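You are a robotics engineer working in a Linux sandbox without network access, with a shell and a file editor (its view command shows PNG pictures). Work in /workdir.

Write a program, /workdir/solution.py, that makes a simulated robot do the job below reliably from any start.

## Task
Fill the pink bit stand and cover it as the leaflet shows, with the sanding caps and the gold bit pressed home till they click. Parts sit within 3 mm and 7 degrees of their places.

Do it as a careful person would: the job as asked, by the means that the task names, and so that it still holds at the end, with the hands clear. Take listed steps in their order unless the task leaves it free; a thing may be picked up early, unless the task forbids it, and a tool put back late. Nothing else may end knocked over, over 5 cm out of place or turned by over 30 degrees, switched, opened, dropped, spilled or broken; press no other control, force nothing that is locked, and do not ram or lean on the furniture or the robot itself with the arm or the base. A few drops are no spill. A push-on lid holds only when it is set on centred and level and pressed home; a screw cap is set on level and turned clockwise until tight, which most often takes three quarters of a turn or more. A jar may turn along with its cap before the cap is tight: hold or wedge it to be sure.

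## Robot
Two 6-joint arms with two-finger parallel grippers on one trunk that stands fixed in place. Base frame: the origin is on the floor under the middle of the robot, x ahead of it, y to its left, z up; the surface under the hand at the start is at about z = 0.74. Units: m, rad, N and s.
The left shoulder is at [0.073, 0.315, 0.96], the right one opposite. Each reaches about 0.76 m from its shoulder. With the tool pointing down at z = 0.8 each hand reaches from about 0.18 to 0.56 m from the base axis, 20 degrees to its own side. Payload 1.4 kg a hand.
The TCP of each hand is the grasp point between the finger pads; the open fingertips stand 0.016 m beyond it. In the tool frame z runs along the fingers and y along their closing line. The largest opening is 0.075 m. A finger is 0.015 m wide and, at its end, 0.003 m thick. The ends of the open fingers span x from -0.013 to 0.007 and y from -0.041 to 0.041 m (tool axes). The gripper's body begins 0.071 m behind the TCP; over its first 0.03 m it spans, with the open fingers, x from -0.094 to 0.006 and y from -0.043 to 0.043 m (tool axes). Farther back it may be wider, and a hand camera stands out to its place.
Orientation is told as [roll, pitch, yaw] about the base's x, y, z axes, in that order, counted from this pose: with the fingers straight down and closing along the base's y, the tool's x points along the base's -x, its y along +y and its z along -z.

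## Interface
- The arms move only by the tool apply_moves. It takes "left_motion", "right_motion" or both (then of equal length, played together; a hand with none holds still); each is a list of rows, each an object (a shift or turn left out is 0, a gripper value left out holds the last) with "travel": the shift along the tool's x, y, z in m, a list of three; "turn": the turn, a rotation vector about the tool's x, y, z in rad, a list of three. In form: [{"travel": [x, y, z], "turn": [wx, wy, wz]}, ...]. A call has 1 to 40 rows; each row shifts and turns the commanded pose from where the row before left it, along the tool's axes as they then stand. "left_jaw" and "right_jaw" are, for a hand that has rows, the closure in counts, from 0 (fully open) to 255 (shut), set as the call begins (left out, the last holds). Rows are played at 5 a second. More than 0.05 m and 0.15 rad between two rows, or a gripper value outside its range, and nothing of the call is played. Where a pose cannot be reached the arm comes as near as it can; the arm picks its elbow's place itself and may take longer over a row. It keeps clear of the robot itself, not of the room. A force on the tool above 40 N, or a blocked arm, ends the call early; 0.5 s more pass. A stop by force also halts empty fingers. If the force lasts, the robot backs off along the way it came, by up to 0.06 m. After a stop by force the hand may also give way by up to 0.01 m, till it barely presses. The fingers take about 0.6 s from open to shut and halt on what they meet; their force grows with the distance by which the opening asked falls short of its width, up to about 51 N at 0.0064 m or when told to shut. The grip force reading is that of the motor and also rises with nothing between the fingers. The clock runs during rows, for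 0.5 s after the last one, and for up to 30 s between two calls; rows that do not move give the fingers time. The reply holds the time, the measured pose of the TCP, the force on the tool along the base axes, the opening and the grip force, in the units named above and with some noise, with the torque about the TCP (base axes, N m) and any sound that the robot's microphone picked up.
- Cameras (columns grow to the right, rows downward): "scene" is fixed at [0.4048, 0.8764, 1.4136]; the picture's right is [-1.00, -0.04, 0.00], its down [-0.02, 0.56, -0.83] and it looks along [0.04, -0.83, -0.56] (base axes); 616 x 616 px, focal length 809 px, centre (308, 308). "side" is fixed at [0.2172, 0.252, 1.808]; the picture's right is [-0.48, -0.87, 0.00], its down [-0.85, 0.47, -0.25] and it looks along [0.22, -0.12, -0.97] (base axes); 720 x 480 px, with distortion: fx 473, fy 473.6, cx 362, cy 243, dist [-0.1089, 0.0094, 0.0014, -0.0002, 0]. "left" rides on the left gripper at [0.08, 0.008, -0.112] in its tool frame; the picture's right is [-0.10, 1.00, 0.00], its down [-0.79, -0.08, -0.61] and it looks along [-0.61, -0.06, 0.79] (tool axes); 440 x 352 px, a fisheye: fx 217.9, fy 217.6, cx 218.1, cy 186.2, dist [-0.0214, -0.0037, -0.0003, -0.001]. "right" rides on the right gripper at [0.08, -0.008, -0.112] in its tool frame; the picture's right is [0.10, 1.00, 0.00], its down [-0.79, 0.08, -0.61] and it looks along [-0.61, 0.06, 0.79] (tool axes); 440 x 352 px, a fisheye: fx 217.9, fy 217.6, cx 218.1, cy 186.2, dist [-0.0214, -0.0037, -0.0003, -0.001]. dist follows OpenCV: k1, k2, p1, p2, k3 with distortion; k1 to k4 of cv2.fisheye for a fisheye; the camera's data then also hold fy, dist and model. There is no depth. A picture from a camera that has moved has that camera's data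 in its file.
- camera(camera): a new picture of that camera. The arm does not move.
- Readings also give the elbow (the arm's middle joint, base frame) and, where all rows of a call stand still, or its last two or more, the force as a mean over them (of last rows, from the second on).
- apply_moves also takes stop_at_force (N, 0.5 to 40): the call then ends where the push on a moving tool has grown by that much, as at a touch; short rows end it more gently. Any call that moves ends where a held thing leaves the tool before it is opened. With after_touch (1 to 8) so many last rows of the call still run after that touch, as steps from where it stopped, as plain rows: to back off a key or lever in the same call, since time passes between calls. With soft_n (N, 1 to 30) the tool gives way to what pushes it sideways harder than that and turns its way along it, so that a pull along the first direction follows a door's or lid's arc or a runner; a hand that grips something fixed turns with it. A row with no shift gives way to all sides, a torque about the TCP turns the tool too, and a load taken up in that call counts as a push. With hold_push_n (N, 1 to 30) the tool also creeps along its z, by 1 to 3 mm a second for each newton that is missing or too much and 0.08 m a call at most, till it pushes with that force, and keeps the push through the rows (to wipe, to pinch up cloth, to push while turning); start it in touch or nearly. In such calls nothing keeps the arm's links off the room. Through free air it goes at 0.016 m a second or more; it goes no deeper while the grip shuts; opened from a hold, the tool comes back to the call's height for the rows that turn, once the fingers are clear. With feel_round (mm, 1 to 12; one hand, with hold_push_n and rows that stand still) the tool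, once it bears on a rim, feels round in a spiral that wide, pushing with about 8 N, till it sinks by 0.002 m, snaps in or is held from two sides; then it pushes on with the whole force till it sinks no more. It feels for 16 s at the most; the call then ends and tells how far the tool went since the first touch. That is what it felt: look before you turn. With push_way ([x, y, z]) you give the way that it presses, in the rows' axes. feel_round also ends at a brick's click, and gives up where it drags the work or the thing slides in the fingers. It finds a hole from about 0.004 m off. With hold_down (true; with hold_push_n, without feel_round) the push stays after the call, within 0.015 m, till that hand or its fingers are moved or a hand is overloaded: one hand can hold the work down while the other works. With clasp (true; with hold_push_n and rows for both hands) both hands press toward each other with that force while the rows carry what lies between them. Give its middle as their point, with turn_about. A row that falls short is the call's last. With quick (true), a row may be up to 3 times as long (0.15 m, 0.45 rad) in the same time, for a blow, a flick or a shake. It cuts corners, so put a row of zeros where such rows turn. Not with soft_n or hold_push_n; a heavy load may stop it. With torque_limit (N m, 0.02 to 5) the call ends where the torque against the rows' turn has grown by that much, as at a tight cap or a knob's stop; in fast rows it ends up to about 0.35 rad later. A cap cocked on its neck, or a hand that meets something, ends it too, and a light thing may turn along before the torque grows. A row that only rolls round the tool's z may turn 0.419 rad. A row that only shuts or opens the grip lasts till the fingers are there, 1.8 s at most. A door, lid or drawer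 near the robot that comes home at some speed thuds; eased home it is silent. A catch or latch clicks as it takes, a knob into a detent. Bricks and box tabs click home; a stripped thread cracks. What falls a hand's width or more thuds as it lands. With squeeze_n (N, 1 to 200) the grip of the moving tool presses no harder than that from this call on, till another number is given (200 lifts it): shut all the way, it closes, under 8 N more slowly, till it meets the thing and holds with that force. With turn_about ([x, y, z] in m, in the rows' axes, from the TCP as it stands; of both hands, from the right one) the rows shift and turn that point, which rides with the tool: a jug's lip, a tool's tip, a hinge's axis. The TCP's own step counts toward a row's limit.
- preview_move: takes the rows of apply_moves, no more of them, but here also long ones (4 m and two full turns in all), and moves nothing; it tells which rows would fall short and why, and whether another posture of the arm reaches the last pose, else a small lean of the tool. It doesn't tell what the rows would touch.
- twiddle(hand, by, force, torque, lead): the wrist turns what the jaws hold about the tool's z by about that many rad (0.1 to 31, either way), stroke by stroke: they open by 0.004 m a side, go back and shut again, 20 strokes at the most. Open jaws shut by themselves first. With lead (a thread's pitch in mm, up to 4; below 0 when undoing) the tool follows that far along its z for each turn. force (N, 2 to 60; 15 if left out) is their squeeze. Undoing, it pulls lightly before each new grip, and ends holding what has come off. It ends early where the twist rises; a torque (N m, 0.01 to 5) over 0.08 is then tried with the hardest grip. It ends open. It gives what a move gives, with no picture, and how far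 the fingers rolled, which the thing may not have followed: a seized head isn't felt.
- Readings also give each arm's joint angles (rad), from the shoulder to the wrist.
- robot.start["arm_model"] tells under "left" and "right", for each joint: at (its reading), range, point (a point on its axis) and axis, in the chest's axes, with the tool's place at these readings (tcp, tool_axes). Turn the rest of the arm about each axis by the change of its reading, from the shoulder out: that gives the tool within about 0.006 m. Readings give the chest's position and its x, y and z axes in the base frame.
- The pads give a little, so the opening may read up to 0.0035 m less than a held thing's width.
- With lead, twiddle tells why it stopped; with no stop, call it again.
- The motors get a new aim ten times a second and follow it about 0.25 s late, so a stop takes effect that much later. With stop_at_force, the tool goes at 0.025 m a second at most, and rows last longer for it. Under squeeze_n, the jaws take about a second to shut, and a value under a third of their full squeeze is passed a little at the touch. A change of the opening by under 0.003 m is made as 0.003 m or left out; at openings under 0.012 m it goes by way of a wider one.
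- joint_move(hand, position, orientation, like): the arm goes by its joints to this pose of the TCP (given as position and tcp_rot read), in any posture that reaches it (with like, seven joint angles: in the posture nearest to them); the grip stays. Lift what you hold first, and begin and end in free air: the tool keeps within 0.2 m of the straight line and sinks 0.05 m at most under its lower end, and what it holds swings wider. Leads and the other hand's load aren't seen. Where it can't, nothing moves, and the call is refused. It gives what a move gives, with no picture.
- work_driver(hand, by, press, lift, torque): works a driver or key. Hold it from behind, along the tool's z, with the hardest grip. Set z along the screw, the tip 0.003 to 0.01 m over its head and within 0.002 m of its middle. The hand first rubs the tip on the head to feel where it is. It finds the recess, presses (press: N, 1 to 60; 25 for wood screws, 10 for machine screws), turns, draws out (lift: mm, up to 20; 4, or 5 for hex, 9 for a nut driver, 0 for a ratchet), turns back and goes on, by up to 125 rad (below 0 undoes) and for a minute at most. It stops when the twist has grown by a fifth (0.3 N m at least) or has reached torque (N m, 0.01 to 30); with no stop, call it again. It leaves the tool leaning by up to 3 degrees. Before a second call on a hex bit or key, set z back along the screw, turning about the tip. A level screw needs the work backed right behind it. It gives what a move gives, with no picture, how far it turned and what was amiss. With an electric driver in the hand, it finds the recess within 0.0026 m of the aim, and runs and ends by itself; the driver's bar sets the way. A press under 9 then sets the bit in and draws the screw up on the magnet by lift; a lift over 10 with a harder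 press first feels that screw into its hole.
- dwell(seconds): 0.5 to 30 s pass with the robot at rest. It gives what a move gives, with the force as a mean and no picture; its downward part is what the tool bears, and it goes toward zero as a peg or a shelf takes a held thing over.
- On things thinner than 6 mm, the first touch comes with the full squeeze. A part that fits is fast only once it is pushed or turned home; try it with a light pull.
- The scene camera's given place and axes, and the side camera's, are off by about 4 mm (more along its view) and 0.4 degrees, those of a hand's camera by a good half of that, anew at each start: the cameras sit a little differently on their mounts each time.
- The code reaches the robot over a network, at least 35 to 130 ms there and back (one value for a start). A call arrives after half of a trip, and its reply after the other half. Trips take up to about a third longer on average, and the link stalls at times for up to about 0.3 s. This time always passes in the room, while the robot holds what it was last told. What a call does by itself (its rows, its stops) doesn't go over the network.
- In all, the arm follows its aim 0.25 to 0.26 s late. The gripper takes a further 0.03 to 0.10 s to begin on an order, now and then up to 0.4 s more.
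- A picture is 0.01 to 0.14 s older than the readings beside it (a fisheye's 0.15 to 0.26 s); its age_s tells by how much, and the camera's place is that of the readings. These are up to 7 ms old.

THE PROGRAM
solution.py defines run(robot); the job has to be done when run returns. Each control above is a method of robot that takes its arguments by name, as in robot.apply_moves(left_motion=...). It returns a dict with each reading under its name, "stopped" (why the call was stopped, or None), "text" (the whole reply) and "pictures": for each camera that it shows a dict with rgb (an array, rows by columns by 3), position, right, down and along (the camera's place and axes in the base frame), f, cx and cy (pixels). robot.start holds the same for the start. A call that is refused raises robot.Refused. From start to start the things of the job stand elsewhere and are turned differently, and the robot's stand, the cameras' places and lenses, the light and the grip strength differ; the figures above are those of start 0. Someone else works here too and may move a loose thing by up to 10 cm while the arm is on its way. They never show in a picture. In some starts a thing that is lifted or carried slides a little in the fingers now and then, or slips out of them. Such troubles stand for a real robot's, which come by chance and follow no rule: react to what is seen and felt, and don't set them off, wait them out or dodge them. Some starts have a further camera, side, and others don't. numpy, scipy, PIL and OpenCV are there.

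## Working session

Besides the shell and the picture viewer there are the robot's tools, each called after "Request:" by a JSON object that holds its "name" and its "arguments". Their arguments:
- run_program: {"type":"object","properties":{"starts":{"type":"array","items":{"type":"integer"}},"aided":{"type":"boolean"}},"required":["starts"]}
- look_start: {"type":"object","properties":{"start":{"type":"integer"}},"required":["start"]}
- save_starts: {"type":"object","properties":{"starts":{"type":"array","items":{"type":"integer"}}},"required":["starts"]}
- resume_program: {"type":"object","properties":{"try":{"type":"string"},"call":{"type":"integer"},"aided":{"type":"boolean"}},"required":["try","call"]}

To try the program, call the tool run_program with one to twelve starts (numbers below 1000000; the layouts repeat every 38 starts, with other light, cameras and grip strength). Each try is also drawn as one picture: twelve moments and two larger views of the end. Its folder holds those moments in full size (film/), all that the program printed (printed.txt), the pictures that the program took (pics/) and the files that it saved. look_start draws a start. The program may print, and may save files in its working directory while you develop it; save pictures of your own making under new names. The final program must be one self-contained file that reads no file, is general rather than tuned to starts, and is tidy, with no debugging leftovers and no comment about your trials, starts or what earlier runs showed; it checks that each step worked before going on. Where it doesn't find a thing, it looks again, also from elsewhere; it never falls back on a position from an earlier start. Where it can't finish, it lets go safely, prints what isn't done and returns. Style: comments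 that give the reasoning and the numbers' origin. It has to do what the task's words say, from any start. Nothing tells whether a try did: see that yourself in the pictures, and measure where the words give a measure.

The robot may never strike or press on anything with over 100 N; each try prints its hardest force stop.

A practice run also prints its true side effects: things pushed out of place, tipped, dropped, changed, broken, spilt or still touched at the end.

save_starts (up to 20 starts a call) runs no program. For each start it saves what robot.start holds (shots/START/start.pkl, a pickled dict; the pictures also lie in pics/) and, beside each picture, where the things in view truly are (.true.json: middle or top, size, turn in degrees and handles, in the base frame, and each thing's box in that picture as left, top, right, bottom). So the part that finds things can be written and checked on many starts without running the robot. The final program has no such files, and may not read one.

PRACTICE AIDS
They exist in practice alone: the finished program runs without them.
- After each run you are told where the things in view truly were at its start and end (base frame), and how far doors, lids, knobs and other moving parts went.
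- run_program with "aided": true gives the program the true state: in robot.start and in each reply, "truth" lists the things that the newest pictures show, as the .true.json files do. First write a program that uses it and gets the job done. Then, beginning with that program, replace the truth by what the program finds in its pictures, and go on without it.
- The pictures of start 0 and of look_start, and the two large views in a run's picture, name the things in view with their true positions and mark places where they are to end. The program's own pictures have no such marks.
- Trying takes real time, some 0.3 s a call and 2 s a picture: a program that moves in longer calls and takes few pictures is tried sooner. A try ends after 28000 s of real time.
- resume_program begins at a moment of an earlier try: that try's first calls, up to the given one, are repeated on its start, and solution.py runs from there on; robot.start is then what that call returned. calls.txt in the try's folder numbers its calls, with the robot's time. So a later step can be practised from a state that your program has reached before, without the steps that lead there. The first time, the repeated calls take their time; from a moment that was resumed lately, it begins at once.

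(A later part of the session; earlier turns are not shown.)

```bash
cd /workdir && cat src/j_scene.py
```

```text
from i_gauge import *


# ---------------------------------------------------------------- what is where

LANDMARK_BOXES = {"tray": TRAY_BOXES, "stand": STAND_BOXES + [CUP_BOX], "plate": [PLATE_BOX, HOLDER_BOX],
                  "cover": [COVER_BOX, KNOB_BOX]}
LEAFLET = Box((-0.006, -0.228, -0.1), (0.3, 0.228, 0.31), None, frame(rot(EY * 32 * DEG)))
# The robot keeps its hands off its own plinth and shoulders; this is that reach, plus 15 mm.
OWN_BODY = [Box((-1, -0.46, 0), (0.195, 0.46, 0.885)), Box((-1, -0.38, 0), (0.12, 0.38, 1.3))]
# Until a thing is found, the hands keep out of all the room in which it may be. The tops are 30 mm
# over the things', as the arms are not yet learnt then.
UNSEEN = {"tray": Box((0.3, -0.1, 0), (0.8, 0.6, 0.82)), "stand": Box((0.3, -0.4, 0), (0.8, 0.3, 0.82)),
          "plate": Box((0.45, -0.5, 0), (0.8, -0.05, 0.88)), "cover": Box((0.3, -0.55, 0), (0.8, -0.05, 0.85))}
FAR_SIDE = Box((0, -0.7, -0.1), (0.3, 0.7, 0.4), None, flat_frame(0.615, 0, 0) @ LEAFLET.M)
FAIR_FIT, GOOD_FIT = 0.3, 0.45     # true parts mostly score 0.55 to 1, shadows and prints under 0.45


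def best_pose(part, patches, seed, starts):
    """Fit a part from a wide search and from some likely poses; then try it the other way round."""
    tries = [Fit(part, patches, centre, axis, 1.5 * MM, 0.2) for centre, axis in starts]
    if seed is not None:
        tries.append(Fit(part, patches, seed, UP, 3 * MM, 2))
    best = max(tries, key=lambda fit: fit.score)
    flipped = Fit(part, patches, best.centre, -best.axis, 1.5 * MM, 0.25)
    return max(best, flipped, key=lambda fit: fit.score)


def find_parts(views, boxes, parts, low, high, taken, ghosts):
    """Poses for parts of one colour between two corners, as {part: fit}. taken are balls that other
    parts fill; ghosts are places where the fingers found nothing."""
    colour = parts[0].colour
    seeds = [p.centre for p in parts if p.centre is not None]
    peaks = colour_peaks(views, boxes, colour, low, high, 9 if colour == "mandrel" else len(parts) + 2)
    for score, peak in peaks:
        if score > 0.3 * peaks[0][0] and all(norm(peak - seed) > 7 * MM for seed in seeds):
            seeds.append(peak)
    places = []
    for seed in seeds:
        patches, fits = Patches(views, seed, colour, boxes, taken), {}
        for part in sorted(parts, key=lambda p: "medium" not in p.name):
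            # Standing on end is so narrow a niche that a wide search may pass it by.
            starts = [(seed, UP)] + [(f.centre, f.axis) for f in fits.values()][:1]
            starts += [(p.centre, p.axis) for p in parts if p.centre is seed]
            fits[part] = fit = best_pose(part, patches, seed if part.is_cap or not fits else None, starts)
            fit.merit -= 0.12 * sum(norm(fit.centre - ghost) < 8 * MM for ghost in ghosts)
            if fit.merit < FAIR_FIT - 0.12:
                break
        places.append(fits)
    kept = []
    for fits in sorted(places, key=lambda fits: -max(f.merit for f in fits.values())):
        best = max(fits.values(), key=lambda f: f.merit)
        if best.merit > FAIR_FIT and np.all(norm(taken[:, :3] - best.centre) > taken[:, 3] + 2 * MM):
            kept.append(fits)
            taken = np.r_[taken, [np.r_[best.centre, 6 * MM]]]
    merit = np.array([[fits[p].merit if p in fits else 0 for fits in kept] for p in parts]).reshape(len(parts), -1)
    merit[merit < FAIR_FIT - 0.05] = 0
    return {parts[i]: kept[j][parts[i]] for i, j in zip(*linear_sum_assignment(-merit)) if merit[i, j] > 0}


def nose_edges(top, eye):
    """The handpiece's nose: its rim and its hole, the foot and the sides of its neck, and the cone below."""
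    toward, ring = unit((eye - top) * (1, 1, 0)), circle(16)
    rings = ((5.8, 0, ring), (3.1, 0, ring[::2]), (5.8, 14, ring[ring @ toward > 0.3]))
    edges = [Edges(top + (r * c - depth * UP) * MM, cross(UP, c), c, LIGHT) for r, depth, c in rings]
    for side in (cross(UP, toward), cross(toward, UP)):
        for a, b in ((5.8 * side - 2 * UP, 5.8 * side - 13 * UP), (7 * side - 15 * UP, 9 * side - 26 * UP)):
            edges.append(Edges(top + np.linspace(a, b, 6) * MM, unit(b - a), side, LIGHT))
    return Edges.join(edges)


def nose_scores(view, top, shifts):
    """How well the nose shows when shifted: 0.15 to 0.45 where it is, and under 0.1 elsewhere. The steel
    mirrors the room, so an edge counts whichever side is darker; the top face is of one even grey."""
    image = cv2.GaussianBlur(np.log(view.rgb + 20), (0, 0), 0.7)
    moved = (view.project(top + shifts) - view.project(top[None]))[:, None]
    uv, normal = nose_edges(top, view.eye).in_picture(view)
    over, along = (norm(view.read(uv + moved + 0.8 * way, image) - view.read(uv + moved - 0.8 * way, image))
                   for way in (normal, normal[:, ::-1] * (1, -1)))
    face = view.read(view.project(top + 4.5 * MM * circle(12)) + moved, image)
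    uneven = np.minimum(norm(face - np.median(face, 1, keepdims=True)), 0.3).mean(1)
    return np.mean((over - along) / (over + along + 0.08) * view.shows(uv + moved), 1) - uneven


def find_collet(views, guess, reach):
    """The middle of the handpiece's top, or None. Its height is known twice as well as the rest, which
    settles what a single view leaves open."""
    if not views:
        return None
    axes = np.array(across(unit(guess - views[0].eye)))
    axes = np.linalg.solve(axes * (4, 4, 1) @ axes.T, axes * (4, 4, 1))
    found = guess
    for step, half in ((0.6 * MM, reach), (0.2 * MM, 0.8 * MM)):
        steps = np.arange(-half, half + step / 2, step)
        heights = steps[np.abs(steps) < 3 * MM] if len(views) > 1 else 0
        shifts = np.stack(np.meshgrid(steps, steps, heights), -1).reshape(-1, 3)
        shifts = shifts if len(views) > 1 else shifts[:, :2] @ axes
        scores = np.mean([nose_scores(view, found, shifts) for view in views], 0)
        found = found + shifts[np.argmax(scores - ((found + shifts - guess) / (0.04, 0.04, 0.02)) ** 2 @ np.ones(3))]
    DEV.log("collet", len(views), round(scores.max(), 2), (found - guess) / MM)  #DEV
    return found if scores.max() > 0.11 else None


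CLOSE, WIDE = (0.15, 0.18, 0.22), (0.25, 0.29, 0.33)       # distances to look from
SPOTS = grid([0.3, 0.45, 0.6], np.arange(-0.45, 0.5, 0.18), TABLE + 0.01).reshape(-1, 3)     # views that span the table
HAZE = Box((0.33, -0.7, 0), (0.9, 0.7, TABLE + 0.025))     # a hand that only looks stays over whatever may lie there


class Scene:
    """What is known of the things on the table, and the looking that keeps it true."""

    def __init__(self, rig):
        self.rig, self.tracker, self.parts = rig, rig.tracker, make_parts()
        self.seats = {}                    # for each part that is in its place, its frame in the stand's
        self.loads = dict.fromkeys(HANDS, NO_LOAD)
        self.ghosts = []
        self.leaflet = FAR_SIDE
        self.surveyed = None               # where the tray was when all round it was last looked over
        self.marks = ("stand",)            # the landmarks that tell where the stand is

    def boxes(self, *but):
        return [box.at(self.tracker.body(name)) for name in self.tracker.anchor if name not in but
                for box in LANDMARK_BOXES[name]]

    def balls(self, *but):
        return np.concatenate([NO_LOAD] + [p.balls() for p in self.parts.values()
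                                           if p.centre is not None and p not in but])

    def fixed(self, *but):
        boxes = self.boxes(*but)
        unseen = [box for name, box in UNSEEN.items() if name not in self.tracker.anchor or
                  name == "tray" and self.surveyed is None]
        return Room(boxes + unseen + OWN_BODY + [self.leaflet], map(box_balls, boxes))

    def loose(self, *but):
        return Room([], [self.balls(*but)])

    def room(self, *but):
        return Room(self.fixed(*but).boxes, [self.balls(*but)])

    def stow(self, hand):
        """Park a hand. If the other is in its way, that one goes first."""
        def park(hand):
            if gap(self.rig.pose(hand), PARKED[hand])[0] > 0.04:
                self.rig.travel(hand, PARKED[hand], self.room(), self.loads[hand])

        if not attempt(park, hand):
            park(OTHER[hand])
            park(hand)

    def look(self, hand, marks=("tray", "stand")):
        covers = [ball_cloud(balls) for p in self.parts.values() if p.centre is not None
                  for balls in np.split(p.balls(), [4] if p.is_bit else [])]       # head and shank apart
        covers += [carry(self.rig.pose(h), ball_cloud(load)) for h, load in self.loads.items() if 0 < len(load) < 20]
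        view = self.rig.look(hand, marks, covers)
        for name, seat in self.seats.items():
            self.parts[name].put(self.tracker.body("stand") @ seat)
        if "plate" in view.marks and self.parts["handpiece"].last is None and "handpiece" not in self.seats:
            self.parts["handpiece"].put(self.tracker.body("plate") @ frame(None, HOLDER))
        DEV.view(view, self)  #DEV
        return view

    def sight_tray(self, hand, guess):
        """The tray's frame while a bit in it is pulled at, or None. It may spin about that bit, and it
        need not lie flat, so the arm learns nothing from it."""
        view, pivot = self.look(hand, ()), carry(self.rig.pose(hand), PINCH)
        share, tray = 0.33, None
        for turn in sorted(np.arange(-48, 49, 6) * DEG, key=abs):
            local = view.seen_from(frame(rot(UP * turn), pivot) @ frame(None, -pivot) @ guess)
            edges = tray_edges(local.eye)
            if share < 0.5 and local.shows(local.project(edges.point)).sum() >= 25:
                match = Match(local, edges, np.diag(IN_HAND ** 2))
                if match.share > share:
                    share, tray = match.share, view.pose @ match.seen
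        DEV.log("   tray share", share)  #DEV
        if tray is not None and not alike(tray, self.tracker.body("tray")):
            self.tracker.place("tray", flat_frame(*tray[:2, 3], np.arctan2(tray[1, 0], tray[0, 0])))
        return tray

    def scan(self, target, count, distances=CLOSE, marks=None, hand=None, steep=52 * DEG, jaw=0.004):
        """Pictures of a point from some clear, near and unlike places."""
        rig = self.rig
        marks = marks or [name for name in self.tracker.anchor
                          if name in ("tray", "stand") or norm(self.tracker.body(name)[:3, 3] - target) < 0.2]
        hand = hand or ("left" if target[1] > 0 else "right")
        if not len(self.loads[OTHER[hand]]):
            self.stow(OTHER[hand])
        room = self.room()
        room.boxes.append(HAZE)
        poses, sight = rig.viewpoints(hand, target, room, distances)
        if not len(poses):
            poses, sight = rig.viewpoints(hand, target, room, WIDE)
        if not len(poses):
            return []
        lines = target - sight[:, None] * np.geomspace(0.08, 0.6, 10)[:, None]
        hidden = np.any(self.room("cover").near(target, 0.2).distance(lines) < MM, 1)
        way, postures = unit(sight), rig.arms[hand].angles(poses)
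        worth = (-1.2 * np.log(norm(sight)) - 0.7 * hidden - 0.7 * np.abs(np.arcsin(-way[:, 2]) - steep)
                 + 0.15 * RANDOM.random(len(poses)))
        views, novelty = [], np.ones(len(poses))
        for _ in range(count + 3):
            i = np.argmax(worth + 1.3 * novelty - 0.08 * np.abs(postures - rig.q[hand]).max(1))
            novelty = np.minimum(novelty, angle(way, way[i]))
            if attempt(rig.travel, hand, poses[i], room, NO_LOAD, jaw):
                views.append(self.look(hand, marks))
            if len(views) == count:
                break
        return views

    def spots(self, near):
        return SPOTS[np.argsort(norm(SPOTS[:, :2] - near[:2]))]

    def rough_place(self, name):
        """Where a landmark last was, or else where the fixed camera shows it, which is good to some 3 cm.
        If an arm hides it from there, the search begins in the middle of the room in which it may be."""
        if name in self.tracker.anchor:
            return self.tracker.body(name)[:3, 3]
        view, room = View("scene", self.rig.robot.camera(camera="scene")["pictures"]["scene"]), UNSEEN[name]
        view.balance(np.ones(3))
        seen = (M[:3, 3] for M in LANDMARKS[name][1](view) if room.distance(M[:3, 3]) < 0)
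        return next(seen, np.r_[(room.low + room.high)[:2] / 2, TABLE])

    def find_landmark(self, name, hand=None, **options):
        """Two pictures of a landmark from afar, at first where it seems to be, then anywhere."""
        first = self.rough_place(name)
        DEV.log("rough", name, first.round(3).tolist())  #DEV
        marks = [m for m in LANDMARKS if m == name or m in ("tray", *self.marks) and m in self.tracker.anchor]
        for spot in [first, first, *self.spots(first)]:
            views = self.scan(spot, 2, WIDE, marks, hand if spot is first else None, 60 * DEG, **options)
            if any(name in view.marks for view in views):
                return views
        raise Setback("the " + name + " is not to be seen")

    def survey(self):
        """Find everything. The first pictures are taken with open jaws, which place the cameras."""
        for hand in HANDS:
            self.stow(hand)
        views = self.find_landmark("tray", "left", jaw=WIDE_OPEN) + self.find_landmark("stand", "left", jaw=WIDE_OPEN)
        others = [view for name in ("stand", "plate", "cover")
                  for view in self.find_landmark(name, "right", jaw=WIDE_OPEN)]
        edge = find_leaflet(views + others)
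        self.leaflet = FAR_SIDE if edge is None else LEAFLET.at(edge)
        self.survey_parts(views)

    def survey_parts(self, views=()):
        """The parts are in the tray or spilt round it."""
        middle = self.tracker.body("tray")[:3, 3] + UP * 0.015
        views = [*views, *self.scan(middle, 6, (0.18, 0.2, 0.23), hand="left")]
        self.update([view for view in views if "tray" in view.marks], middle, 0.19)
        self.surveyed = self.tracker.body("tray")

    def update(self, views, centre, reach, wanted=None, passed=()):
        """Take in what some views show within reach of a point, but for places already passed over. The
        rings have the bits' colours, the cover's frame has a brush's, and it tints what is behind it."""
        misleading = [carry(self.tracker.body("stand"), hole + 0.009 * circle(12)) for hole in HOLES.values()]
        cover = [box.at(self.tracker.body("cover")).corners() for box in LANDMARK_BOXES["cover"]]
        views = [view.without(misleading, 0).without(cover, 5) for view in views]
        boxes, passed = self.boxes(), np.reshape([(*place, 8 * MM) for place in passed], (-1, 4))
        low, high = np.r_[centre[:2] - reach, TABLE + 3 * MM], np.r_[centre[:2] + reach, TABLE + 0.06]
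        for colour in COLOURS[BACKGROUNDS:]:
            group = [p for p in self.parts.values() if p.colour == colour and p.name not in self.seats
                     and (p.centre is None or norm((p.centre - centre)[:2]) < reach - 0.01)]
            doubtful = [p for p in group if p.centre is None or p is wanted or not self.unmoved(p, views, boxes)]
            if doubtful:
                found = find_parts(views, boxes, group, low, high, np.r_[self.balls(*group), passed], self.ghosts)
                for part in group:
                    if part in found:
                        part.take_fit(found[part], boxes)
                        DEV.fit(part, found[part], self)  #DEV
                    elif part.centre is not None:
                        DEV.log("lost", part.name)  #DEV
                        part.lose(part.centre)

    def unmoved(self, part, views, boxes):
        fit = Fit(part, Patches(views, part.centre, part.colour, boxes, NO_LOAD), part.centre, part.axis, MM, 0.05)
        return fit.visible < 0.4 or fit.merit > FAIR_FIT + 0.1 and norm(fit.centre - part.centre) < 2.5 * MM

    def inspect(self, part):
        """Look closely at a part and its neighbours, and from more sides if it fits poorly."""
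        views = []
        for _ in range(2):
            views += self.scan(part.centre, 3)
            by_tray = part.axis[2] > 0.6 or norm(part.centre - self.tracker.body("tray")[:3, 3]) < 0.11
            if by_tray and not any("tray" in view.marks for view in views):
                self.find_landmark("tray")
            self.update(views, part.centre, 0.06, part)
            if part.centre is None or part.merit > GOOD_FIT:
                return

    def locate(self, part):
        """Look afresh at a part; search the table if it is not where it was. A poor likeness may be a
        shadow, so it serves only if the search finds no better."""
        self.follow_tray()
        near = next(p for p in (part.centre, part.last, self.tracker.body("tray")[:3, 3]) if p is not None)
        poor = []
        for spot in [near, near, *self.spots(near)]:
            if part.centre is None:
                views = self.scan(spot, 4 if spot is near else 3, (0.2, 0.23, 0.26))
                self.update(views, spot, 0.15, passed=[centre for _, centre, _ in poor])
            if part.centre is not None:
                self.inspect(part)
            if not self.follow_tray() and part.centre is not None:
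                if part.merit > GOOD_FIT:
                    return
                poor.append((part.merit, part.centre, part.axis))
                DEV.log("poor", part.name, part.merit)  #DEV
                part.lose(near)
        if not poor:
            raise Setback("the " + part.name + " is not to be found")
        part.merit, part.centre, part.axis = max(poor, key=lambda likeness: likeness[0])

    def follow_tray(self):
        """If the tray has moved, so has what was in and round it. Returns whether that was so."""
        moved = not alike(self.surveyed, self.tracker.body("tray"))
        if moved:
            self.survey_parts()
        return moved

    def locate_collet(self, mark, top, hand=None):
        """The middle of the handpiece's top, which is near a point in a landmark's frame."""
        marks = self.marks if mark == "stand" else ("tray", "stand", "plate")
        for again in (False, True):
            if again:
                self.find_landmark(mark, hand)
            views = self.scan(carry(self.tracker.body(mark), top), 3, CLOSE, marks, hand, 45 * DEG)
            found = find_collet(views, carry(self.tracker.body(mark), top), 9 * MM)
            if found is not None:
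                return found
        raise Setback("the handpiece's top is not to be seen")

    def recheck(self, part, hand):
        """From over a part, just before the hand goes down: by how much it lies off, as this hand sees it."""
        view = self.look(hand)
        if part.colour not in PALETTE:
            return np.zeros(3)
        patches = Patches([view], part.centre, part.colour, self.boxes("cover"), NO_LOAD)
        if not patches.views:
            return np.zeros(3)
        steps = np.arange(-4, 4.1, 0.4) * MM
        shifts = grid(steps, steps, 0).reshape(-1, 3)
        head, _, visible = patches.judge(part, part.centre + shifts, np.tile(part.axis, (len(shifts), 1)))
        quality = head / (visible + 0.05) + 0.3
        i = np.argmax(quality - (norm(shifts) / (10 * MM)) ** 2)
        DEV.log("recheck", round(quality[i], 2), round(visible[i] / patches.weight[0], 2), shifts[i] / MM, view.marks)  #DEV
        if visible[i] < 0.6 * patches.weight[0]:
            return np.zeros(3)
        if quality[i] < 0.12:
            raise Setback("the " + part.name + " is no longer where it was")
        return 0.7 * shifts[i] * (quality[i] > FAIR_FIT)

    def seat_error(self, part, seat, views, within):
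        """How far a part is from a seat in the stand (its frame there), or None if it is not about."""
        goal = self.tracker.body("stand") @ seat
        centre, boxes = carry(goal, UP * part.middle), self.boxes("cover")
        patches = Patches(views, centre, part.colour, boxes, NO_LOAD)
        fits = [Fit(part, patches, centre + UP * height, UP, 0.3 * within, 0.06) for height in (0, 5 * MM)]
        fit = max(fits, key=lambda fit: fit.score)
        DEV.log("seat", part.name, round(fit.merit, 2), round(fit.quality, 2), round(fit.visible, 2), (fit.centre - centre) / MM, round(angle(fit.axis, UP) / DEG))  #DEV
        if fit.quality > FAIR_FIT and norm((fit.centre - centre)[:2]) < within and fit.axis[2] > 0.9:
            return fit.centre - centre
```

```bash
cd /workdir && cat src/g_parts.py; cat lv.py
```

```text
from f_rig import *


# ---------------------------------------------------------------- colours
# Medians from balanced pictures. The first six are what the parts are seen against.

PALETTE = {"wood": (161, 131, 99), "shaded wood": (84, 65, 46), "tray": (72, 77, 80), "shaded tray": (38, 40, 40),
           "stand": (118, 85, 90), "shaded stand": (112, 68, 76), "orange": (171, 82, 29), "blue": (34, 61, 121),
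           "green": (44, 103, 53), "yellow": (165, 136, 40), "pink": (158, 89, 109), "white": (171, 160, 154),
           "purple": (63, 40, 78), "red": (124, 38, 36), "cap": (97, 62, 47), "mandrel": (34, 31, 33),
           "gold": (89, 63, 24)}
COLOURS = list(PALETTE)
BACKGROUNDS = 6


def hue_and_light(rgb):
    """Two log ratios, which shading leaves alone, and the log brightness. The 8 tames dark noise."""
    r, g, b = np.moveaxis(np.log(np.asarray(rgb, np.float32) + 8), -1, 0)
    return r - g + 1j * (b - g), np.log(np.mean(rgb, -1, dtype=np.float32) + 8)


def colour_chances(rgb, behind):
    """For each pixel the chance of each colour of the palette; the rest is for none of them. The
    tray's and the stand's colours count only where behind says that these may show, and shade is
    far likelier on a wall."""
    hue, light = (a[..., None] for a in hue_and_light(rgb))
    centre, level = hue_and_light(list(PALETTE.values()))
    off = (hue - centre) * np.conj(centre) / np.abs(centre)
    # Noise is some 2 grey levels; gloss and blur mostly make a colour paler, not different.
    sideways = 0.025 + 2 * np.exp(-light) + 0.05 * np.abs(centre)
    paler = sideways + 0.12 * np.abs(centre)
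    misfit = (off.real / paler) ** 2 + (off.imag / sideways) ** 2 + ((light - level) / 0.42) ** 2
    likely = (1 + misfit / 8) ** -6 / (sideways * paler)
    for colour in ("tray", "stand"):
        likely[..., COLOURS.index(colour)] *= behind[colour]
        likely[..., COLOURS.index("shaded " + colour)] *= behind[colour] * (1 + 5 * behind["wall"])
    return likely / (likely.sum(-1, keepdims=True) + 0.5)


# ---------------------------------------------------------------- the small parts

SHANK, SHANK_RADIUS = 25 * MM, 1.2 * MM
OUTLINE_POINTS, OUTLINE_STEPS = 24, 46


def outlines(profile):
    """A head's silhouette at each angle between its axis and the sight line, as complex numbers (real
    part toward the top): evenly spaced points and their outward normals."""
    table = []
    for slant in np.linspace(0, np.pi / 2, OUTLINE_STEPS):
        ring = circle(32)[:, :2] * (np.cos(slant), 1)
        points = np.concatenate([ring * r + (z * np.sin(slant), 0) for z, r in profile])
        hull = cv2.convexHull(points.astype(np.float32))[:, 0] @ np.array([1, 1j])
        hull = np.r_[hull, hull[:1]]
        way = np.r_[0, np.cumsum(np.abs(np.diff(hull)))]
        at = np.arange(OUTLINE_POINTS) * way[-1] / OUTLINE_POINTS
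        before, here, after = (np.interp((at + d) % way[-1], way, hull) for d in (-0.7 * MM, 0, 0.7 * MM))
        table.append((here, -1j * (after - before) / np.abs(after - before)))
    return np.array(table, np.complex64)


class Part:
    """A bit, a cap or the handpiece. Its place is that of its head's middle, and its axis runs from foot
    to top. The profile has rows of height over the foot and radius; below it a bit has its shank."""

    def __init__(self, name, profile, waist=None):
        self.name, self.colour = name, name.split()[-1]
        self.profile = np.array(profile) * MM
        self.is_cap, self.is_bit = self.colour == "cap", bool(self.profile[0, 0])
        self.length, self.radius = self.profile.max(0)
        self.middle = (self.profile[0, 0] + self.length) / 2
        self.waist = waist or self.profile[:2, 0].mean() + 3 * MM * self.is_cap      # where it is best held
        self.flip = frame(rot(EY * np.pi), UP * 2 * self.middle)                     # the head end for end
        self.outlines = outlines(self.profile - (self.middle, 0))
        # Balls along the axis that fill it: offsets from the middle, and radii.
        z = np.linspace(self.profile[0, 0] + 0.6 * self.radius, self.length - 0.7 * self.radius,
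                        4 if self.length < 0.06 else 12)
        shank = [(s, SHANK_RADIUS) for s in np.arange(SHANK_RADIUS, SHANK, 4 * MM) if self.is_bit]
        self.beads = np.r_[np.c_[z, np.interp(z, *self.profile.T)], np.reshape(shank, (-1, 2))] - (self.middle, 0)
        # Points on it with which it may rest on something, from the middle.
        rings = [np.c_[r * np.array([(1, 0), (0, 1), (-1, 0), (0, -1)]), [z] * 4] for z, r in self.profile]
        self.skin = np.concatenate(rings + [[(0, 0, z)] for z, _ in shank]) - UP * self.middle
        # Its radius at every millimetre of its height, for the pads. A mandrel has a steel collar.
        self.heights = np.arange(0.5 * MM, self.length, MM)
        self.radii = np.interp(self.heights, *self.profile.T, left=SHANK_RADIUS)
        self.collar = (self.radius + 1.2 * MM) * (self.colour == "mandrel")
        if self.collar:
            self.radii[(self.heights > SHANK) & (self.heights < self.profile[0, 0])] = self.collar
        self.centre = self.axis = None                 # None while it is held or lost
        self.last = None                               # where to begin looking for it then
        self.merit = 0                                 # how well it fitted the pictures
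        self.gauged = False                            # whether its top was told from its foot in a hand

    def point(self, height):
        return self.centre + (height - self.middle) * self.axis

    def frame(self):
        """A frame at its foot, with z along it and y level."""
        level = unit(cross(UP, self.axis) + 1e-9 * EY)
        return frame(np.stack([cross(level, self.axis), level, self.axis], 1), self.point(0))

    def put(self, M):
        self.centre, self.axis = carry(M, UP * self.middle), M[:3, 2]

    def lose(self, near):
        self.last, self.centre, self.axis = near, None, None

    def take_fit(self, fit, boxes):
        """From afar the ends of a cap look much alike, so what a close look told of them is kept. A small
        error in height is taken out: a part stands or lies on the table, a box or a hole's floor."""
        turned = self.is_cap and self.gauged and self.axis is not None and fit.axis @ self.axis < -0.7
        axis = -fit.axis if turned else fit.axis
        self.centre, self.axis, self.merit = fit.centre, UP if axis[2] > np.cos(14 * DEG) else axis, fit.merit
        skin = carry(self.frame(), self.skin + UP * self.middle)
        floor = np.full(len(skin), TABLE)
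        for box in boxes:
            top = box.corners()[:, 2].max()
            over = box.distance(skin * (1, 1, 0) + UP * (top - 3 * MM)) < -1.5 * MM
            floor[over] = np.maximum(floor[over], top - HOLE_DEPTH * (skin[over, 2].min(initial=1) < top - 7 * MM))
        gap = (skin[:, 2] - floor).min()
        if abs(gap) < 2.5 * MM:
            self.centre = self.centre - gap * UP

    def balls(self, M=None):
        M = self.frame() if M is None else M
        return np.c_[carry(M, (self.beads[:, :1] + self.middle) * UP), self.beads[:, 1]]


def make_parts():
    """Profiles in mm, measured from close pictures. The order is the leaflet's."""
    drum = [(25, 6), (42, 6)]
    bullet = [(25, 6), (34, 6), (40, 4.7), (44, 2.9), (47, 0.8)]
    dome = [(25, 6), (37, 6), (40.3, 4.6), (42, 2)]
    profiles = {"orange": drum, "blue": bullet, "green": dome, "yellow": drum, "pink": bullet, "white": dome,
                "small mandrel": [(27.5, 3.3), (36, 3.3), (39, 1.8)],
                "medium mandrel": [(27.5, 4.7), (39.5, 4.7), (43, 2.6)],
                "large mandrel": [(27.5, 6.2), (44, 6.2), (48, 3.5)],
                "small cap": [(0, 4.8), (13, 4.8), (14.6, 3.3)],
                "medium cap": [(0, 6.3), (16.7, 6.3), (19, 4.2)],
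                "large cap": [(0, 7.8), (21, 7.8), (24, 5.3)],
                "purple": [(29, 6), (43, 6)],
                "red": [(24.5, 6.5), (34.5, 6.5), (38.7, 5.2), (41, 2.5)],
                "gold": [(25, 3.3), (38, 3.3), (40, 2)]}
    parts = {name: Part(name, profile) for name, profile in profiles.items()}
    return dict(parts, handpiece=Part("handpiece", [(0, 9.7), (76, 9.7), (92, 6), (93, 5), (106, 5)], 68 * MM))


def backdrop(boxes, eye, points):
    """For an image of points: how far along the sight lines the nearest box is met (1 = at the
    point), and where the tray, the stand and an upright wall of theirs may show."""
    depth = np.full(points.shape[:2], 9, np.float32)
    behind = {colour: np.zeros(depth.shape, np.uint8) for colour in ("tray", "stand")}
    wall = np.zeros(depth.shape, np.uint8)
    for box in boxes:
        entry = box.entry(eye, points)
        nearer = entry < depth
        depth[nearer] = entry[nearer]
        wall[nearer] = box.local(eye + depth[nearer, None] * (points[nearer] - eye))[:, 2] < box.high[2] - 0.2 * MM
        if box.colour:
            behind[box.colour] |= cv2.dilate(np.uint8(entry < np.inf), np.ones((7, 7), np.uint8))
    behind["wall"] = cv2.dilate(wall, np.ones((3, 3), np.uint8))
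    return depth, behind


def colour_peaks(views, boxes, colour, low, high, count):
    """The places between two corners at which the views agree on a small patch of a colour."""
    step = 2.5 * MM
    cells = np.stack(np.meshgrid(*(np.arange(a, b, step, np.float32) for a, b in zip(low, high)), indexing="ij"), -1)
    votes, weight = np.zeros((2,) + cells.shape[:3], np.float32)
    for view in views:
        if "colours" not in view.shared:
            pixels = view.eye + view.rays(np.stack(np.indices(view.free.shape)[::-1], -1))
            depth, behind = backdrop(boxes, view.eye, pixels)
            chances = colour_chances(cv2.GaussianBlur(view.rgb, (0, 0), 0.7), behind)
            seen = np.where(chances.max(-1) > 0.4, chances.argmax(-1), -1)
            view.shared["colours"] = np.dstack([seen, depth]).astype(np.float32)
        if view.shared.get("region") != (*low, *high):
            uv, distance = view.project(cells), norm(cells - view.eye)
            seen, depth = np.moveaxis(view.read(uv, view.shared["colours"], cv2.INTER_NEAREST), -1, 0)
            w = (distance < depth) * view.shows(uv) * np.minimum(0.2 / distance, 1.2) ** 2
            view.shared.update(region=(*low, *high), cells=(seen.astype(np.int8), w.astype(np.float32)))
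        seen, w = view.shared["cells"]
        weight += w
        votes += w * (seen == COLOURS.index(colour))
    share = votes / (weight + 0.5)
    # A head stands out from what is round it; a wall of the same colour does not.
    score = ndimage.gaussian_filter(share, 0.9) - ndimage.gaussian_filter(share, (4, 4, 0))
    top = np.argwhere((score == ndimage.maximum_filter(score, 7)) & (score > 0.1))
    top = top[np.argsort(-score[tuple(top.T)])][:count]
    return [(score[tuple(i)], cells[tuple(i)].astype(float)) for i in top]


class Patches:
    """What some views show round one point, each redrawn as by a plain camera that looks straight at
    it. Places in a patch are complex numbers."""
    HALF, PITCH = 64, 0.7 * MM

    def __init__(self, views, point, colour, boxes, balls, most=6):
        steps = np.arange(-self.HALF, self.HALF + 1) * self.PITCH
        near = slice(self.HALF - 14, self.HALF + 15)
        self.boxes = [box for box in boxes if box.distance(point) < 0.08]
        self.balls = balls[norm(balls[:, :3] - point) < 0.05]
        found = []
        for view in views:
            if not view.shows(view.project(point + 8 * MM * np.r_[np.eye(3), -np.eye(3)])).any():
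                continue
            sight, distance = unit(point - view.eye), norm(point - view.eye)
            axes = np.array([*across(sight), sight])
            plane = point + steps[None, :, None] * axes[0] + steps[:, None, None] * axes[1]
            uv = view.project(plane)
            depth, behind = backdrop(self.boxes, view.eye, plane)
            depth *= distance * view.shows(uv)
            worth = np.mean(depth[near, near] > distance - 3 * MM) * min(0.17 / distance, 1.2) ** 2
            found.append((worth, view, axes, distance, uv, depth, behind))
        found = [f for f in sorted(found, key=lambda f: -f[0])[:most] if f[0] > 0.02]
        self.views = [f[1] for f in found]
        self.axes = np.reshape([f[2] for f in found], (-1, 3, 3))
        self.eyes = np.reshape([view.eye for view in self.views], (-1, 3))
        distance = np.array([f[3] for f in found])
        self.focal, self.weight = distance / self.PITCH, np.minimum(0.17 / distance, 1.2) ** 2
        self.origin = self.HALF + 1j * (self.HALF + len(steps) * np.arange(len(found)))
        if found:
            rgb = np.concatenate([f[1].read(f[4], how=cv2.INTER_CUBIC) for f in found]).clip(0)
            depth = np.concatenate([f[5] for f in found]).astype(np.float32)
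            behind = {name: np.concatenate([f[6][name] for f in found]) for name in behind}
            chances = colour_chances(cv2.GaussianBlur(rgb, (0, 0), 0.6), behind)
            # Another part's colour may lie in front of this one, so it tells less against it.
            own = chances[..., COLOURS.index(colour)]
            evidence = 1.3 * own - 0.3 - 0.7 * chances[..., :BACKGROUNDS].sum(-1)
            self.head = np.dstack([cv2.GaussianBlur(evidence.astype(np.float32), (0, 0), 0.8), depth])
            self.shank, self.wall = np.dstack([np.log(rgb + 20), depth]), behind["wall"].astype(np.float32)

    def project(self, points):
        """Places and depths of points (..., 3) in all patches (..., patches)."""
        c = np.einsum("vij,...j->...vi", self.axes, points) - np.einsum("vij,vj->vi", self.axes, self.eyes)
        return self.origin + self.focal * (c[..., 0] + 1j * c[..., 1]) / c[..., 2], c[..., 2]

    def read(self, image, places):
        uv = np.ascontiguousarray(places, np.complex64).view(np.float32).reshape(len(places), -1, 2)
        return cv2.remap(image, uv, None, cv2.INTER_LINEAR).reshape(places.shape + (-1,))

    def judge(self, part, centres, axes):
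        """For each pose: the head's contrast summed over the views, the shank's (for a cap: its
        mouth's), and how much of the head's outline is in sight."""
        at, depth = self.project(centres)
        run = self.project(centres + MM * axes)[0] - at + 1e-9
        scale = self.focal / depth
        sine, along = np.minimum(np.abs(run) / (MM * scale), 1), scale * run / np.abs(run)
        table = part.outlines[np.round(np.arcsin(sine) / (np.pi / 2) * (OUTLINE_STEPS - 1)).astype(int)]
        rim, normal = (table[:, :, k] * along[..., None].astype(np.complex64) for k in (0, 1))
        offsets = np.array([-2.2, -0.8, 0.8, 2.2], np.float32) * np.float32(MM)
        got = self.read(self.head, (at[..., None] + rim)[..., None] + normal[..., None] * offsets)
        shows = got[..., 1:3, 1] > depth[..., None, None] - 0.6 * part.radius
        shows = shows[..., 0] & shows[..., 1]
        cosine = np.sqrt(1 - sine * sine)
        near = np.where(np.sum(axes[:, None] * (centres[:, None] - self.eyes), -1) > 0, -1, 1)      # the eye's end
        contrast = got[..., 0] @ np.array([0.2, 0.3, -0.3, -0.2], np.float32)
        if part.collar:              # where it hides the head, its own rim counts, which may be of any shade
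            hub = ((SHANK + MM - part.middle) * sine)[..., None]
            spoke = table[:, :, 0] - hub
            within = np.hypot(spoke.real / (cosine[..., None] + 0.1), spoke.imag) / part.collar + 1e-6
            got = self.read(self.shank, at[..., None, None] + along[..., None, None] *
                            (hub[..., None] + (spoke / within)[..., None] * (0.8, 1.2)))
            edge = np.tanh(np.abs(got[..., 0, :3] - got[..., 1, :3]) @ np.ones(3, np.float32) / 0.6)
            contrast = np.where((within < 1) & (near[..., None] < 0), 0.6 * edge, contrast)
        contrast = (contrast - 0.3) * shows
        head, visible = contrast.mean(2) @ self.weight, shows.mean(2) @ self.weight

        if part.is_cap:              # the open end has a dark hollow, and the closed one has none
            end = at + near * part.middle * sine * along
            spots = 0.5 * part.radius * np.r_[0, np.exp(1j * np.arange(6) * np.pi / 3)]
            spots = end[..., None] + (spots.real * cosine[..., None] + 1j * spots.imag) * along[..., None]
            wall = 0.5 * part.radius * (1j * np.array([-1, 0, 1]) - (near * cosine)[..., None])
            wall = at[..., None] + wall * along[..., None]
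            got, body = self.read(self.shank, spots), self.read(self.shank, wall)[..., :3].mean((-1, -2))
            hollow = np.clip((body - np.sort(got[..., :3].mean(-1), -1)[..., 1] - 0.35) / 0.3, -1, 1)
            shows = (got[..., 0, 3] > depth - part.length) * (cosine > 0.4) * (sine > 0.3)
            return head, 0.12 * (-near * hollow * shows) @ self.weight, visible

        # A shank mirrors the room and has no colour of its own: it is a line unlike both its sides.
        # It ends at the foot, which tells it from the long lines that edges and shadows make.
        heights = np.r_[-8, -4, 2:23:4] * MM - part.middle
        place, deep = self.project(centres[:, None] + heights[:, None] * axes[:, None])
        got = self.read(self.shank, place[..., None] + 1j * along[:, None, :, None] * np.array([-2.4, 0, 2.4]) * MM)
        sides = [np.abs(got[..., 1, :3] - got[..., k, :3]) @ np.ones(3, np.float32) / 3 for k in (0, 2)]
        shows = (got[..., 1, 3] > deep - MM) & (got[..., 0, 3] > 0) & (got[..., 2, 3] > 0)
        darker = got[..., 1, 1] < np.minimum(got[..., 0, 1], got[..., 2, 1])
        shows &= ~(darker & (self.read(self.wall, place)[..., 0] > 0.5))       # a low wall is a dark line, too
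        shows &= np.abs(heights)[:, None] * sine[:, None] > -table[:, None, :, 0].real.min(-1) + 1.5 * MM
        line = np.tanh(np.minimum(*sides) / 0.2)
        line = np.where((heights < -part.middle)[:, None], -line, 1.3 * (line - 0.35))
        return head, ((line * shows).mean(1) * sine) @ self.weight, visible


def unrest(part, centres, axes, boxes, balls):
    """What speaks against poses of a part at rest: it is sunk into the table, a box or another part,
    it floats, or it is neither flat nor upright. An upright bit's shank may be in a hole."""
    level = unit(cross(axes, UP + 1e-6 * EX))
    points = centres[:, None] + part.skin @ np.stack([cross(axes, level), level, axes], 1)
    clear = np.min([points[..., 2] - TABLE] + [box.distance(points) for box in boxes], 0)
    shank = ~part.skin[:, :2].any(1)
    in_hole = (axes[:, 2] > 0.9) & np.any(shank & (clear < -2 * MM), 1)
    gap = np.where(in_hole[:, None] & shank, points[..., 2] - (TABLE + TRAY_TOP - HOLE_DEPTH), clear).min(1)
    lean = np.arccos(np.clip(np.abs(axes[:, 2]), 0, 1))
    askew = np.minimum(np.minimum(lean, np.pi / 2 - lean) / (15 * DEG), 1)
    beads = centres[:, None] + part.beads[:, :1] * axes[:, None]
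    overlap = part.beads[:, 1:] + balls[:, 3] - norm(beads[:, :, None] - balls[:, :3])
    return (np.maximum(-gap - MM, 0) / (20 * MM) + np.clip(overlap.max((1, 2), initial=0) / (25 * MM) - 0.03, 0, 0.2)
            + np.interp(gap / MM, (1, 6, 16, 40), (0, 0.08, 0.08, 0.3)) + 0.03 * askew
            + (axes[:, 2] < -0.8) * (0.02 if part.is_cap else 0.04) - 0.06 * in_hole)


class Fit:
    """The best pose of a part in some patches, found by breeding: the best poses of each round have
    children that differ from them by less and less."""

    def __init__(self, part, patches, centre, axis, shift, turn):
        self.centre, self.axis = centre, axis
        self.score, self.quality, self.line, self.visible, self.merit = -1, 0, 0, 0, 0
        if not patches.views:
            return
        wide, total = turn > 0.5, patches.weight.sum()
        centres, axes = np.array([centre]), np.array([axis])
        rounds = 11 if wide else 7
        for k, (ds, dt) in enumerate(zip(np.geomspace(shift, 0.12 * MM, rounds), np.geomspace(turn, 0.012, rounds))):
            n = (900 if k == 0 else 360) if wide else 200
            parent = np.arange(n) % len(centres)
            size = RANDOM.uniform(0.3, 1.3, (n, 1))
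            new = unit(axes[parent] + size * dt * RANDOM.normal(size=(n, 3)))
            if wide and k == 0:
                new[::2] = unit(new[::2] * (1, 1, 0.05))
            if wide and k < 7:                           # a head alone hardly tells its ends apart
                new[RANDOM.random(n) < 0.3] *= -1
            centres = np.r_[centres, centres[parent] + size * ds * RANDOM.normal(size=(n, 3))]
            axes = np.r_[axes, new]
            head, line, visible = patches.judge(part, centres, axes)
            score = (head + 0.6 * line) / total - unrest(part, centres, axes, patches.boxes, patches.balls)
            best = np.argsort(-score)[:max((40 if wide else 24) - 4 * k, 6)]
            centres, axes = centres[best], axes[best]
        i = best[0]
        self.centre, self.axis, self.score, self.visible = centres[0], axes[0], score[i], visible[i]
        self.quality, self.line = head[i] / (visible[i] + 0.1) + 0.3, line[i] / total
        self.merit = self.score * total / (0.7 * visible[i] + 0.3 * total + 0.05) + 0.3
"""load dev views: python lv.py RUN cols ids... [cover]"""
import sys,pickle,glob; sys.path.insert(0,'/workdir/src')
from k_job import *
from sv import show,sheet,crop
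np.set_printoptions(precision=1,suppress=True,linewidth=170)
def load(run,k):
    d=pickle.load(open(f'/workdir/runs/{run}/views/{k:03d}.pkl','rb')); v=View.__new__(View); v.__dict__.update(d)
    v.raw=cv2.imdecode(d['raw'],-1); v.free=cv2.imdecode(d['free'],-1); v.rgb=v.raw.astype(np.float32)*v.gain.astype(np.float32); return v
def dots(im,uv,c=(0,255,0),s=1):
    for p in uv: cv2.circle(im,tuple(int(round(x*s+(s-1)/2)) for x in p),0,c,-1)
if __name__=='__main__':
    ims=[]; ov=[a for a in sys.argv[3:] if a in LANDMARKS]
    for k in [int(a) for a in sys.argv[3:] if a.isdigit()]:
        v=load(sys.argv[1],k); im=show(v,False)
        for n in ov:
            if n in v.bodies and v.tag!='gauge': L=v.seen_from(v.bodies[n]); dots(im,L.project(LANDMARKS[n][0](L.eye).point))
        cv2.putText(im,f'{k} {v.tag} '+''.join(m[0] for m in v.marks),(5,340),0,0.6,(0,255,255),2); ims.append(im)
    sheet(ims,int(sys.argv[2]))
```

```bash
cd /workdir && cat src/a_base.py
```

```text
"""Fill the bit stand as the leaflet shows, cover it, and fit the gold bit into the handpiece in its cup.

The leaflet's steps are kept in their order: three polishers, three felt bits, three mandrels, their three
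caps, two brushes, the cover, the handpiece, the gold bit. Each part is found in the hands' pictures, taken,
shown to the other hand to see how it is held, felt into its place, and then looked at there. A step that
fails raises Setback; the hands then get clear, and the part is looked for afresh.

Lengths are in metres, angles in radians and forces in newtons. Poses are 4 x 4 frames.
"""
import copy

import cv2
import numpy as np
from scipy import ndimage
from scipy.optimize import linear_sum_assignment

MM = 0.001
DEG = np.pi / 180
TABLE = 0.74                       # height of the table top; the world frame is tied to it
EX, EY, UP = np.eye(3)
HANDS = ("left", "right")
OTHER = {"left": "right", "right": "left"}
DOWN_POSE = np.diag([-1.0, 1.0, -1.0])   # tool axes when roll, pitch and yaw read zero
RANDOM = np.random.default_rng(0)


# ---------------------------------------------------------------- geometry

def unit(v):
    v = np.asarray(v, float)
    return v / np.maximum(np.linalg.norm(v, axis=-1, keepdims=True), 1e-12)


def norm(v):
    return np.linalg.norm(v, axis=-1)


def cross(a, b):
    """np.cross without its overhead, which dominates on arrays as small as these."""
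    a, b = np.asarray(a, float), np.asarray(b, float)
    return a[..., [1, 2, 0]] * b[..., [2, 0, 1]] - a[..., [2, 0, 1]] * b[..., [1, 2, 0]]


def rot(v):
    return cv2.Rodrigues(np.array(v, float))[0]


def rotvec(R):
    v = 0.5 * np.array([R[2, 1] - R[1, 2], R[0, 2] - R[2, 0], R[1, 0] - R[0, 1]])
    s, c = np.sqrt(v @ v), 0.5 * (R[0, 0] + R[1, 1] + R[2, 2] - 1)
    if c < -0.99:
        return cv2.Rodrigues(np.ascontiguousarray(R))[0].ravel()
    return v * (np.arctan2(s, c) / s) if s > 1e-12 else v


def angle(a, b):
    return np.arctan2(norm(cross(a, b)), np.sum(np.multiply(a, b), -1))


def across(axis):
    """Two unit vectors square to an axis and to each other."""
    u = unit(cross(axis, EX if abs(axis[0]) < 0.8 else EY))
    return u, cross(axis, u)


def frame(R=None, p=(0, 0, 0)):
    M = np.eye(4)
    if R is not None:
        M[:3, :3] = R
    M[:3, 3] = p
    return M


def flat_frame(x, y, yaw):
    """Frame of a thing that stands on the table."""
    return frame(rot(UP * yaw), (x, y, TABLE))


def inverse(M):
    return frame(M[:3, :3].T, -M[:3, :3].T @ M[:3, 3])


def carry(M, points):
    return np.asarray(points, float) @ M[:3, :3].T + M[:3, 3]


def shifted(M, d):
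    return frame(M[:3, :3], M[:3, 3] + d)


def nudge(v):
    """Small motion from six numbers: shift, then rotation vector."""
    return frame(rot(v[3:]), v[:3])


def twist(M):
    """The six numbers of a small motion."""
    return np.r_[M[:3, 3], rotvec(M[:3, :3])]


def blend(A, B, t):
    turn = rotvec(A[:3, :3].T @ B[:3, :3])
    return frame(A[:3, :3] @ rot(turn * t), A[:3, 3] + (B[:3, 3] - A[:3, 3]) * t)


def gap(A, B):
    """Distance and angle between two poses."""
    return norm(A[:3, 3] - B[:3, 3]), norm(rotvec(A[:3, :3].T @ B[:3, :3]))


def alike(A, B):
    """Whether two frames differ by no more than a landmark's do from picture to picture."""
    distance, turn = gap(A, B)
    return distance < 6 * MM and turn < 4 * DEG


def circle(n):
    a = (np.arange(n) + 0.5) * 2 * np.pi / n
    return np.stack([np.cos(a), np.sin(a), 0 * a], 1)


def grid(xs, ys, z):
    return np.stack(np.broadcast_arrays(np.asarray(xs)[:, None], np.asarray(ys)[None, :], z), -1)


class Box:
    """A box given by two corners in a frame of its own."""

    def __init__(self, low, high, colour=None, M=np.eye(4)):
        self.low, self.high = np.array(low, float), np.array(high, float)
        self.colour, self.M = colour, M

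    def at(self, M):
        return Box(self.low, self.high, self.colour, M @ self.M)

    def local(self, points):
        return (points - self.M[:3, 3]) @ self.M[:3, :3]

    def corners(self):
        pick = np.array([[i, j, k] for i in (0, 1) for j in (0, 1) for k in (0, 1)])
        return carry(self.M, np.where(pick, self.high, self.low))

    def distance(self, points):
        """Signed distance, negative inside."""
        p = self.local(points)
        d = np.maximum(self.low - p, p - self.high)
        return norm(np.maximum(d, 0)) + np.minimum(d.max(-1), 0)

    def entry(self, eye, points):
        """Where the sight lines to the points enter the box (1 = at the point), inf if never."""
        o = self.local(eye)
        d = self.local(points) - o
        d = np.where(np.abs(d) < 1e-9, 1e-9, d)
        a, b = (self.low - o) / d, (self.high - o) / d
        near, far = np.minimum(a, b).max(-1), np.maximum(a, b).min(-1)
        return np.where((near < far) & (far > 0), near, np.inf)


# ---------------------------------------------------------------- pictures

WOOD = np.array([165.0, 135.0, 102.0])   # every picture is balanced to show the table like this
FISHEYE_RIM = 1.03                       # radius of the lit part of a hand's picture, in focal lengths


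class View:
    """One picture with its lens, its corrected pose and the pixels that show the room."""

    def __init__(self, camera, picture):
        self.camera = camera
        self.raw = picture["rgb"]
        self.rgb = self.raw.astype(np.float32)
        self.focal = np.array([picture["f"], picture.get("fy", picture["f"])], float)
        self.centre = np.array([picture["cx"], picture["cy"]], float)
        self.model, self.dist = picture.get("model"), picture.get("dist")
        axes = np.array([picture["right"], picture["down"], picture["along"]], float).T
        u, _, vt = np.linalg.svd(axes)
        self.told = frame(u @ vt, picture["position"])
        self.pose = self.told
        self.free = np.zeros(self.raw.shape[:2], np.uint8)
        self.free[2:-2, 2:-2] = 1
        if self.model == "fisheye":        # its picture is round, and black in the corners
            v, u = np.indices(self.free.shape)
            self.free[np.hypot(u - self.centre[0], v - self.centre[1]) > FISHEYE_RIM * self.focal[0]] = 0
        self.marks = []                    # the landmarks that gave its pose
        self.shared = {}                   # images derived from it, made when first needed

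    @property
    def eye(self):
        return self.pose[:3, 3]

    def seen_from(self, M):
        """The same picture, with its pose given in the frame M."""
        view = copy.copy(self)
        view.pose = inverse(M) @ self.pose
        return view

    def lens(self, c):
        """Pixels of points given in the camera's frame."""
        if self.model == "fisheye":
            r = np.maximum(np.hypot(c[..., 0], c[..., 1]), 1e-9)
            t = np.minimum(np.arctan2(r, c[..., 2]), 1.6)
            t2, k = t * t, self.dist
            xy = c[..., :2] * (t * (1 + t2 * (k[0] + t2 * (k[1] + t2 * (k[2] + t2 * k[3])))) / r)[..., None]
        else:
            xy = c[..., :2] / np.maximum(c[..., 2:], 1e-3)
        return xy * self.focal + self.centre

    def project(self, points):
        return self.lens((points - self.eye) @ self.pose[:3, :3])

    def rays(self, uv):
        """Unit sight lines of pixels, in the world's axes."""
        xy = (np.asarray(uv, float) - self.centre) / self.focal
        if self.model != "fisheye":
            c = unit(np.concatenate([xy, np.ones_like(xy[..., :1])], -1))
        else:
            bent = np.maximum(norm(xy), 1e-9)
            t, k = bent, self.dist
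            for _ in range(5):
                t2 = np.minimum(t * t, 2.5)
                t = bent / (1 + t2 * (k[0] + t2 * (k[1] + t2 * (k[2] + t2 * k[3]))))
            c = np.concatenate([xy * (np.sin(t) / bent)[..., None], np.cos(t)[..., None]], -1)
        return c @ self.pose[:3, :3].T

    def scale(self, points):
        """Pixels per metre at these points."""
        return self.focal[0] / norm(points - self.eye)

    def read(self, uv, image=None, how=cv2.INTER_LINEAR):
        """Values of the picture (or of an image of its size) at pixel positions of any shape."""
        image = self.rgb if image is None else image
        flat = np.asarray(uv, np.float32).reshape(-1, 2)
        n, width = len(flat), min(max(len(flat), 1), 4096)      # remap takes no longer rows
        padded = np.zeros((max(-(-n // width), 1) * width, 2), np.float32)
        padded[:n] = flat
        out = cv2.remap(image, padded.reshape(-1, width, 2), None, how)
        return out.reshape((-1,) + image.shape[2:])[:n].reshape(np.shape(uv)[:-1] + image.shape[2:])

    def shows(self, uv):
        return self.read(uv, self.free, cv2.INTER_NEAREST) > 0

    def without(self, clouds, margin):
        """The same picture, less the convex hulls of some point clouds widened by some pixels."""
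        view = copy.copy(self)
        view.free = self.free.copy()
        for points in clouds:
            c = (points - self.eye) @ self.pose[:3, :3]
            uv = self.lens(c[c[:, 2] > 0.1 * norm(c)])
            if len(uv) >= 3:
                hull = cv2.convexHull(np.round(np.clip(uv, -3000, 3000)).astype(np.int32))
                cv2.fillConvexPoly(view.free, hull, 0)
                if margin:
                    cv2.polylines(view.free, [hull], True, 0, 2 * margin)
        return view

    def balance(self, last_gain):
        """Take out colour cast and exposure, with the bare wood as the reference."""
        uv = self.project(grid(np.arange(0.24, 0.66, 0.006), np.arange(-0.5, 0.55, 0.006), TABLE))
        c = self.read(uv[self.shows(uv)])
        wood = c[(c[:, 0] > 1.02 * c[:, 1]) & (c[:, 0] < 1.45 * c[:, 1]) & (c[:, 1] > 1.1 * c[:, 2])
                 & (c[:, 0] > 60) & (c[:, 0] < 250)]
        gain = WOOD / np.median(wood, 0) if len(wood) > 200 else last_gain
        self.rgb = self.raw.astype(np.float32) * gain.astype(np.float32)
        return gain
```

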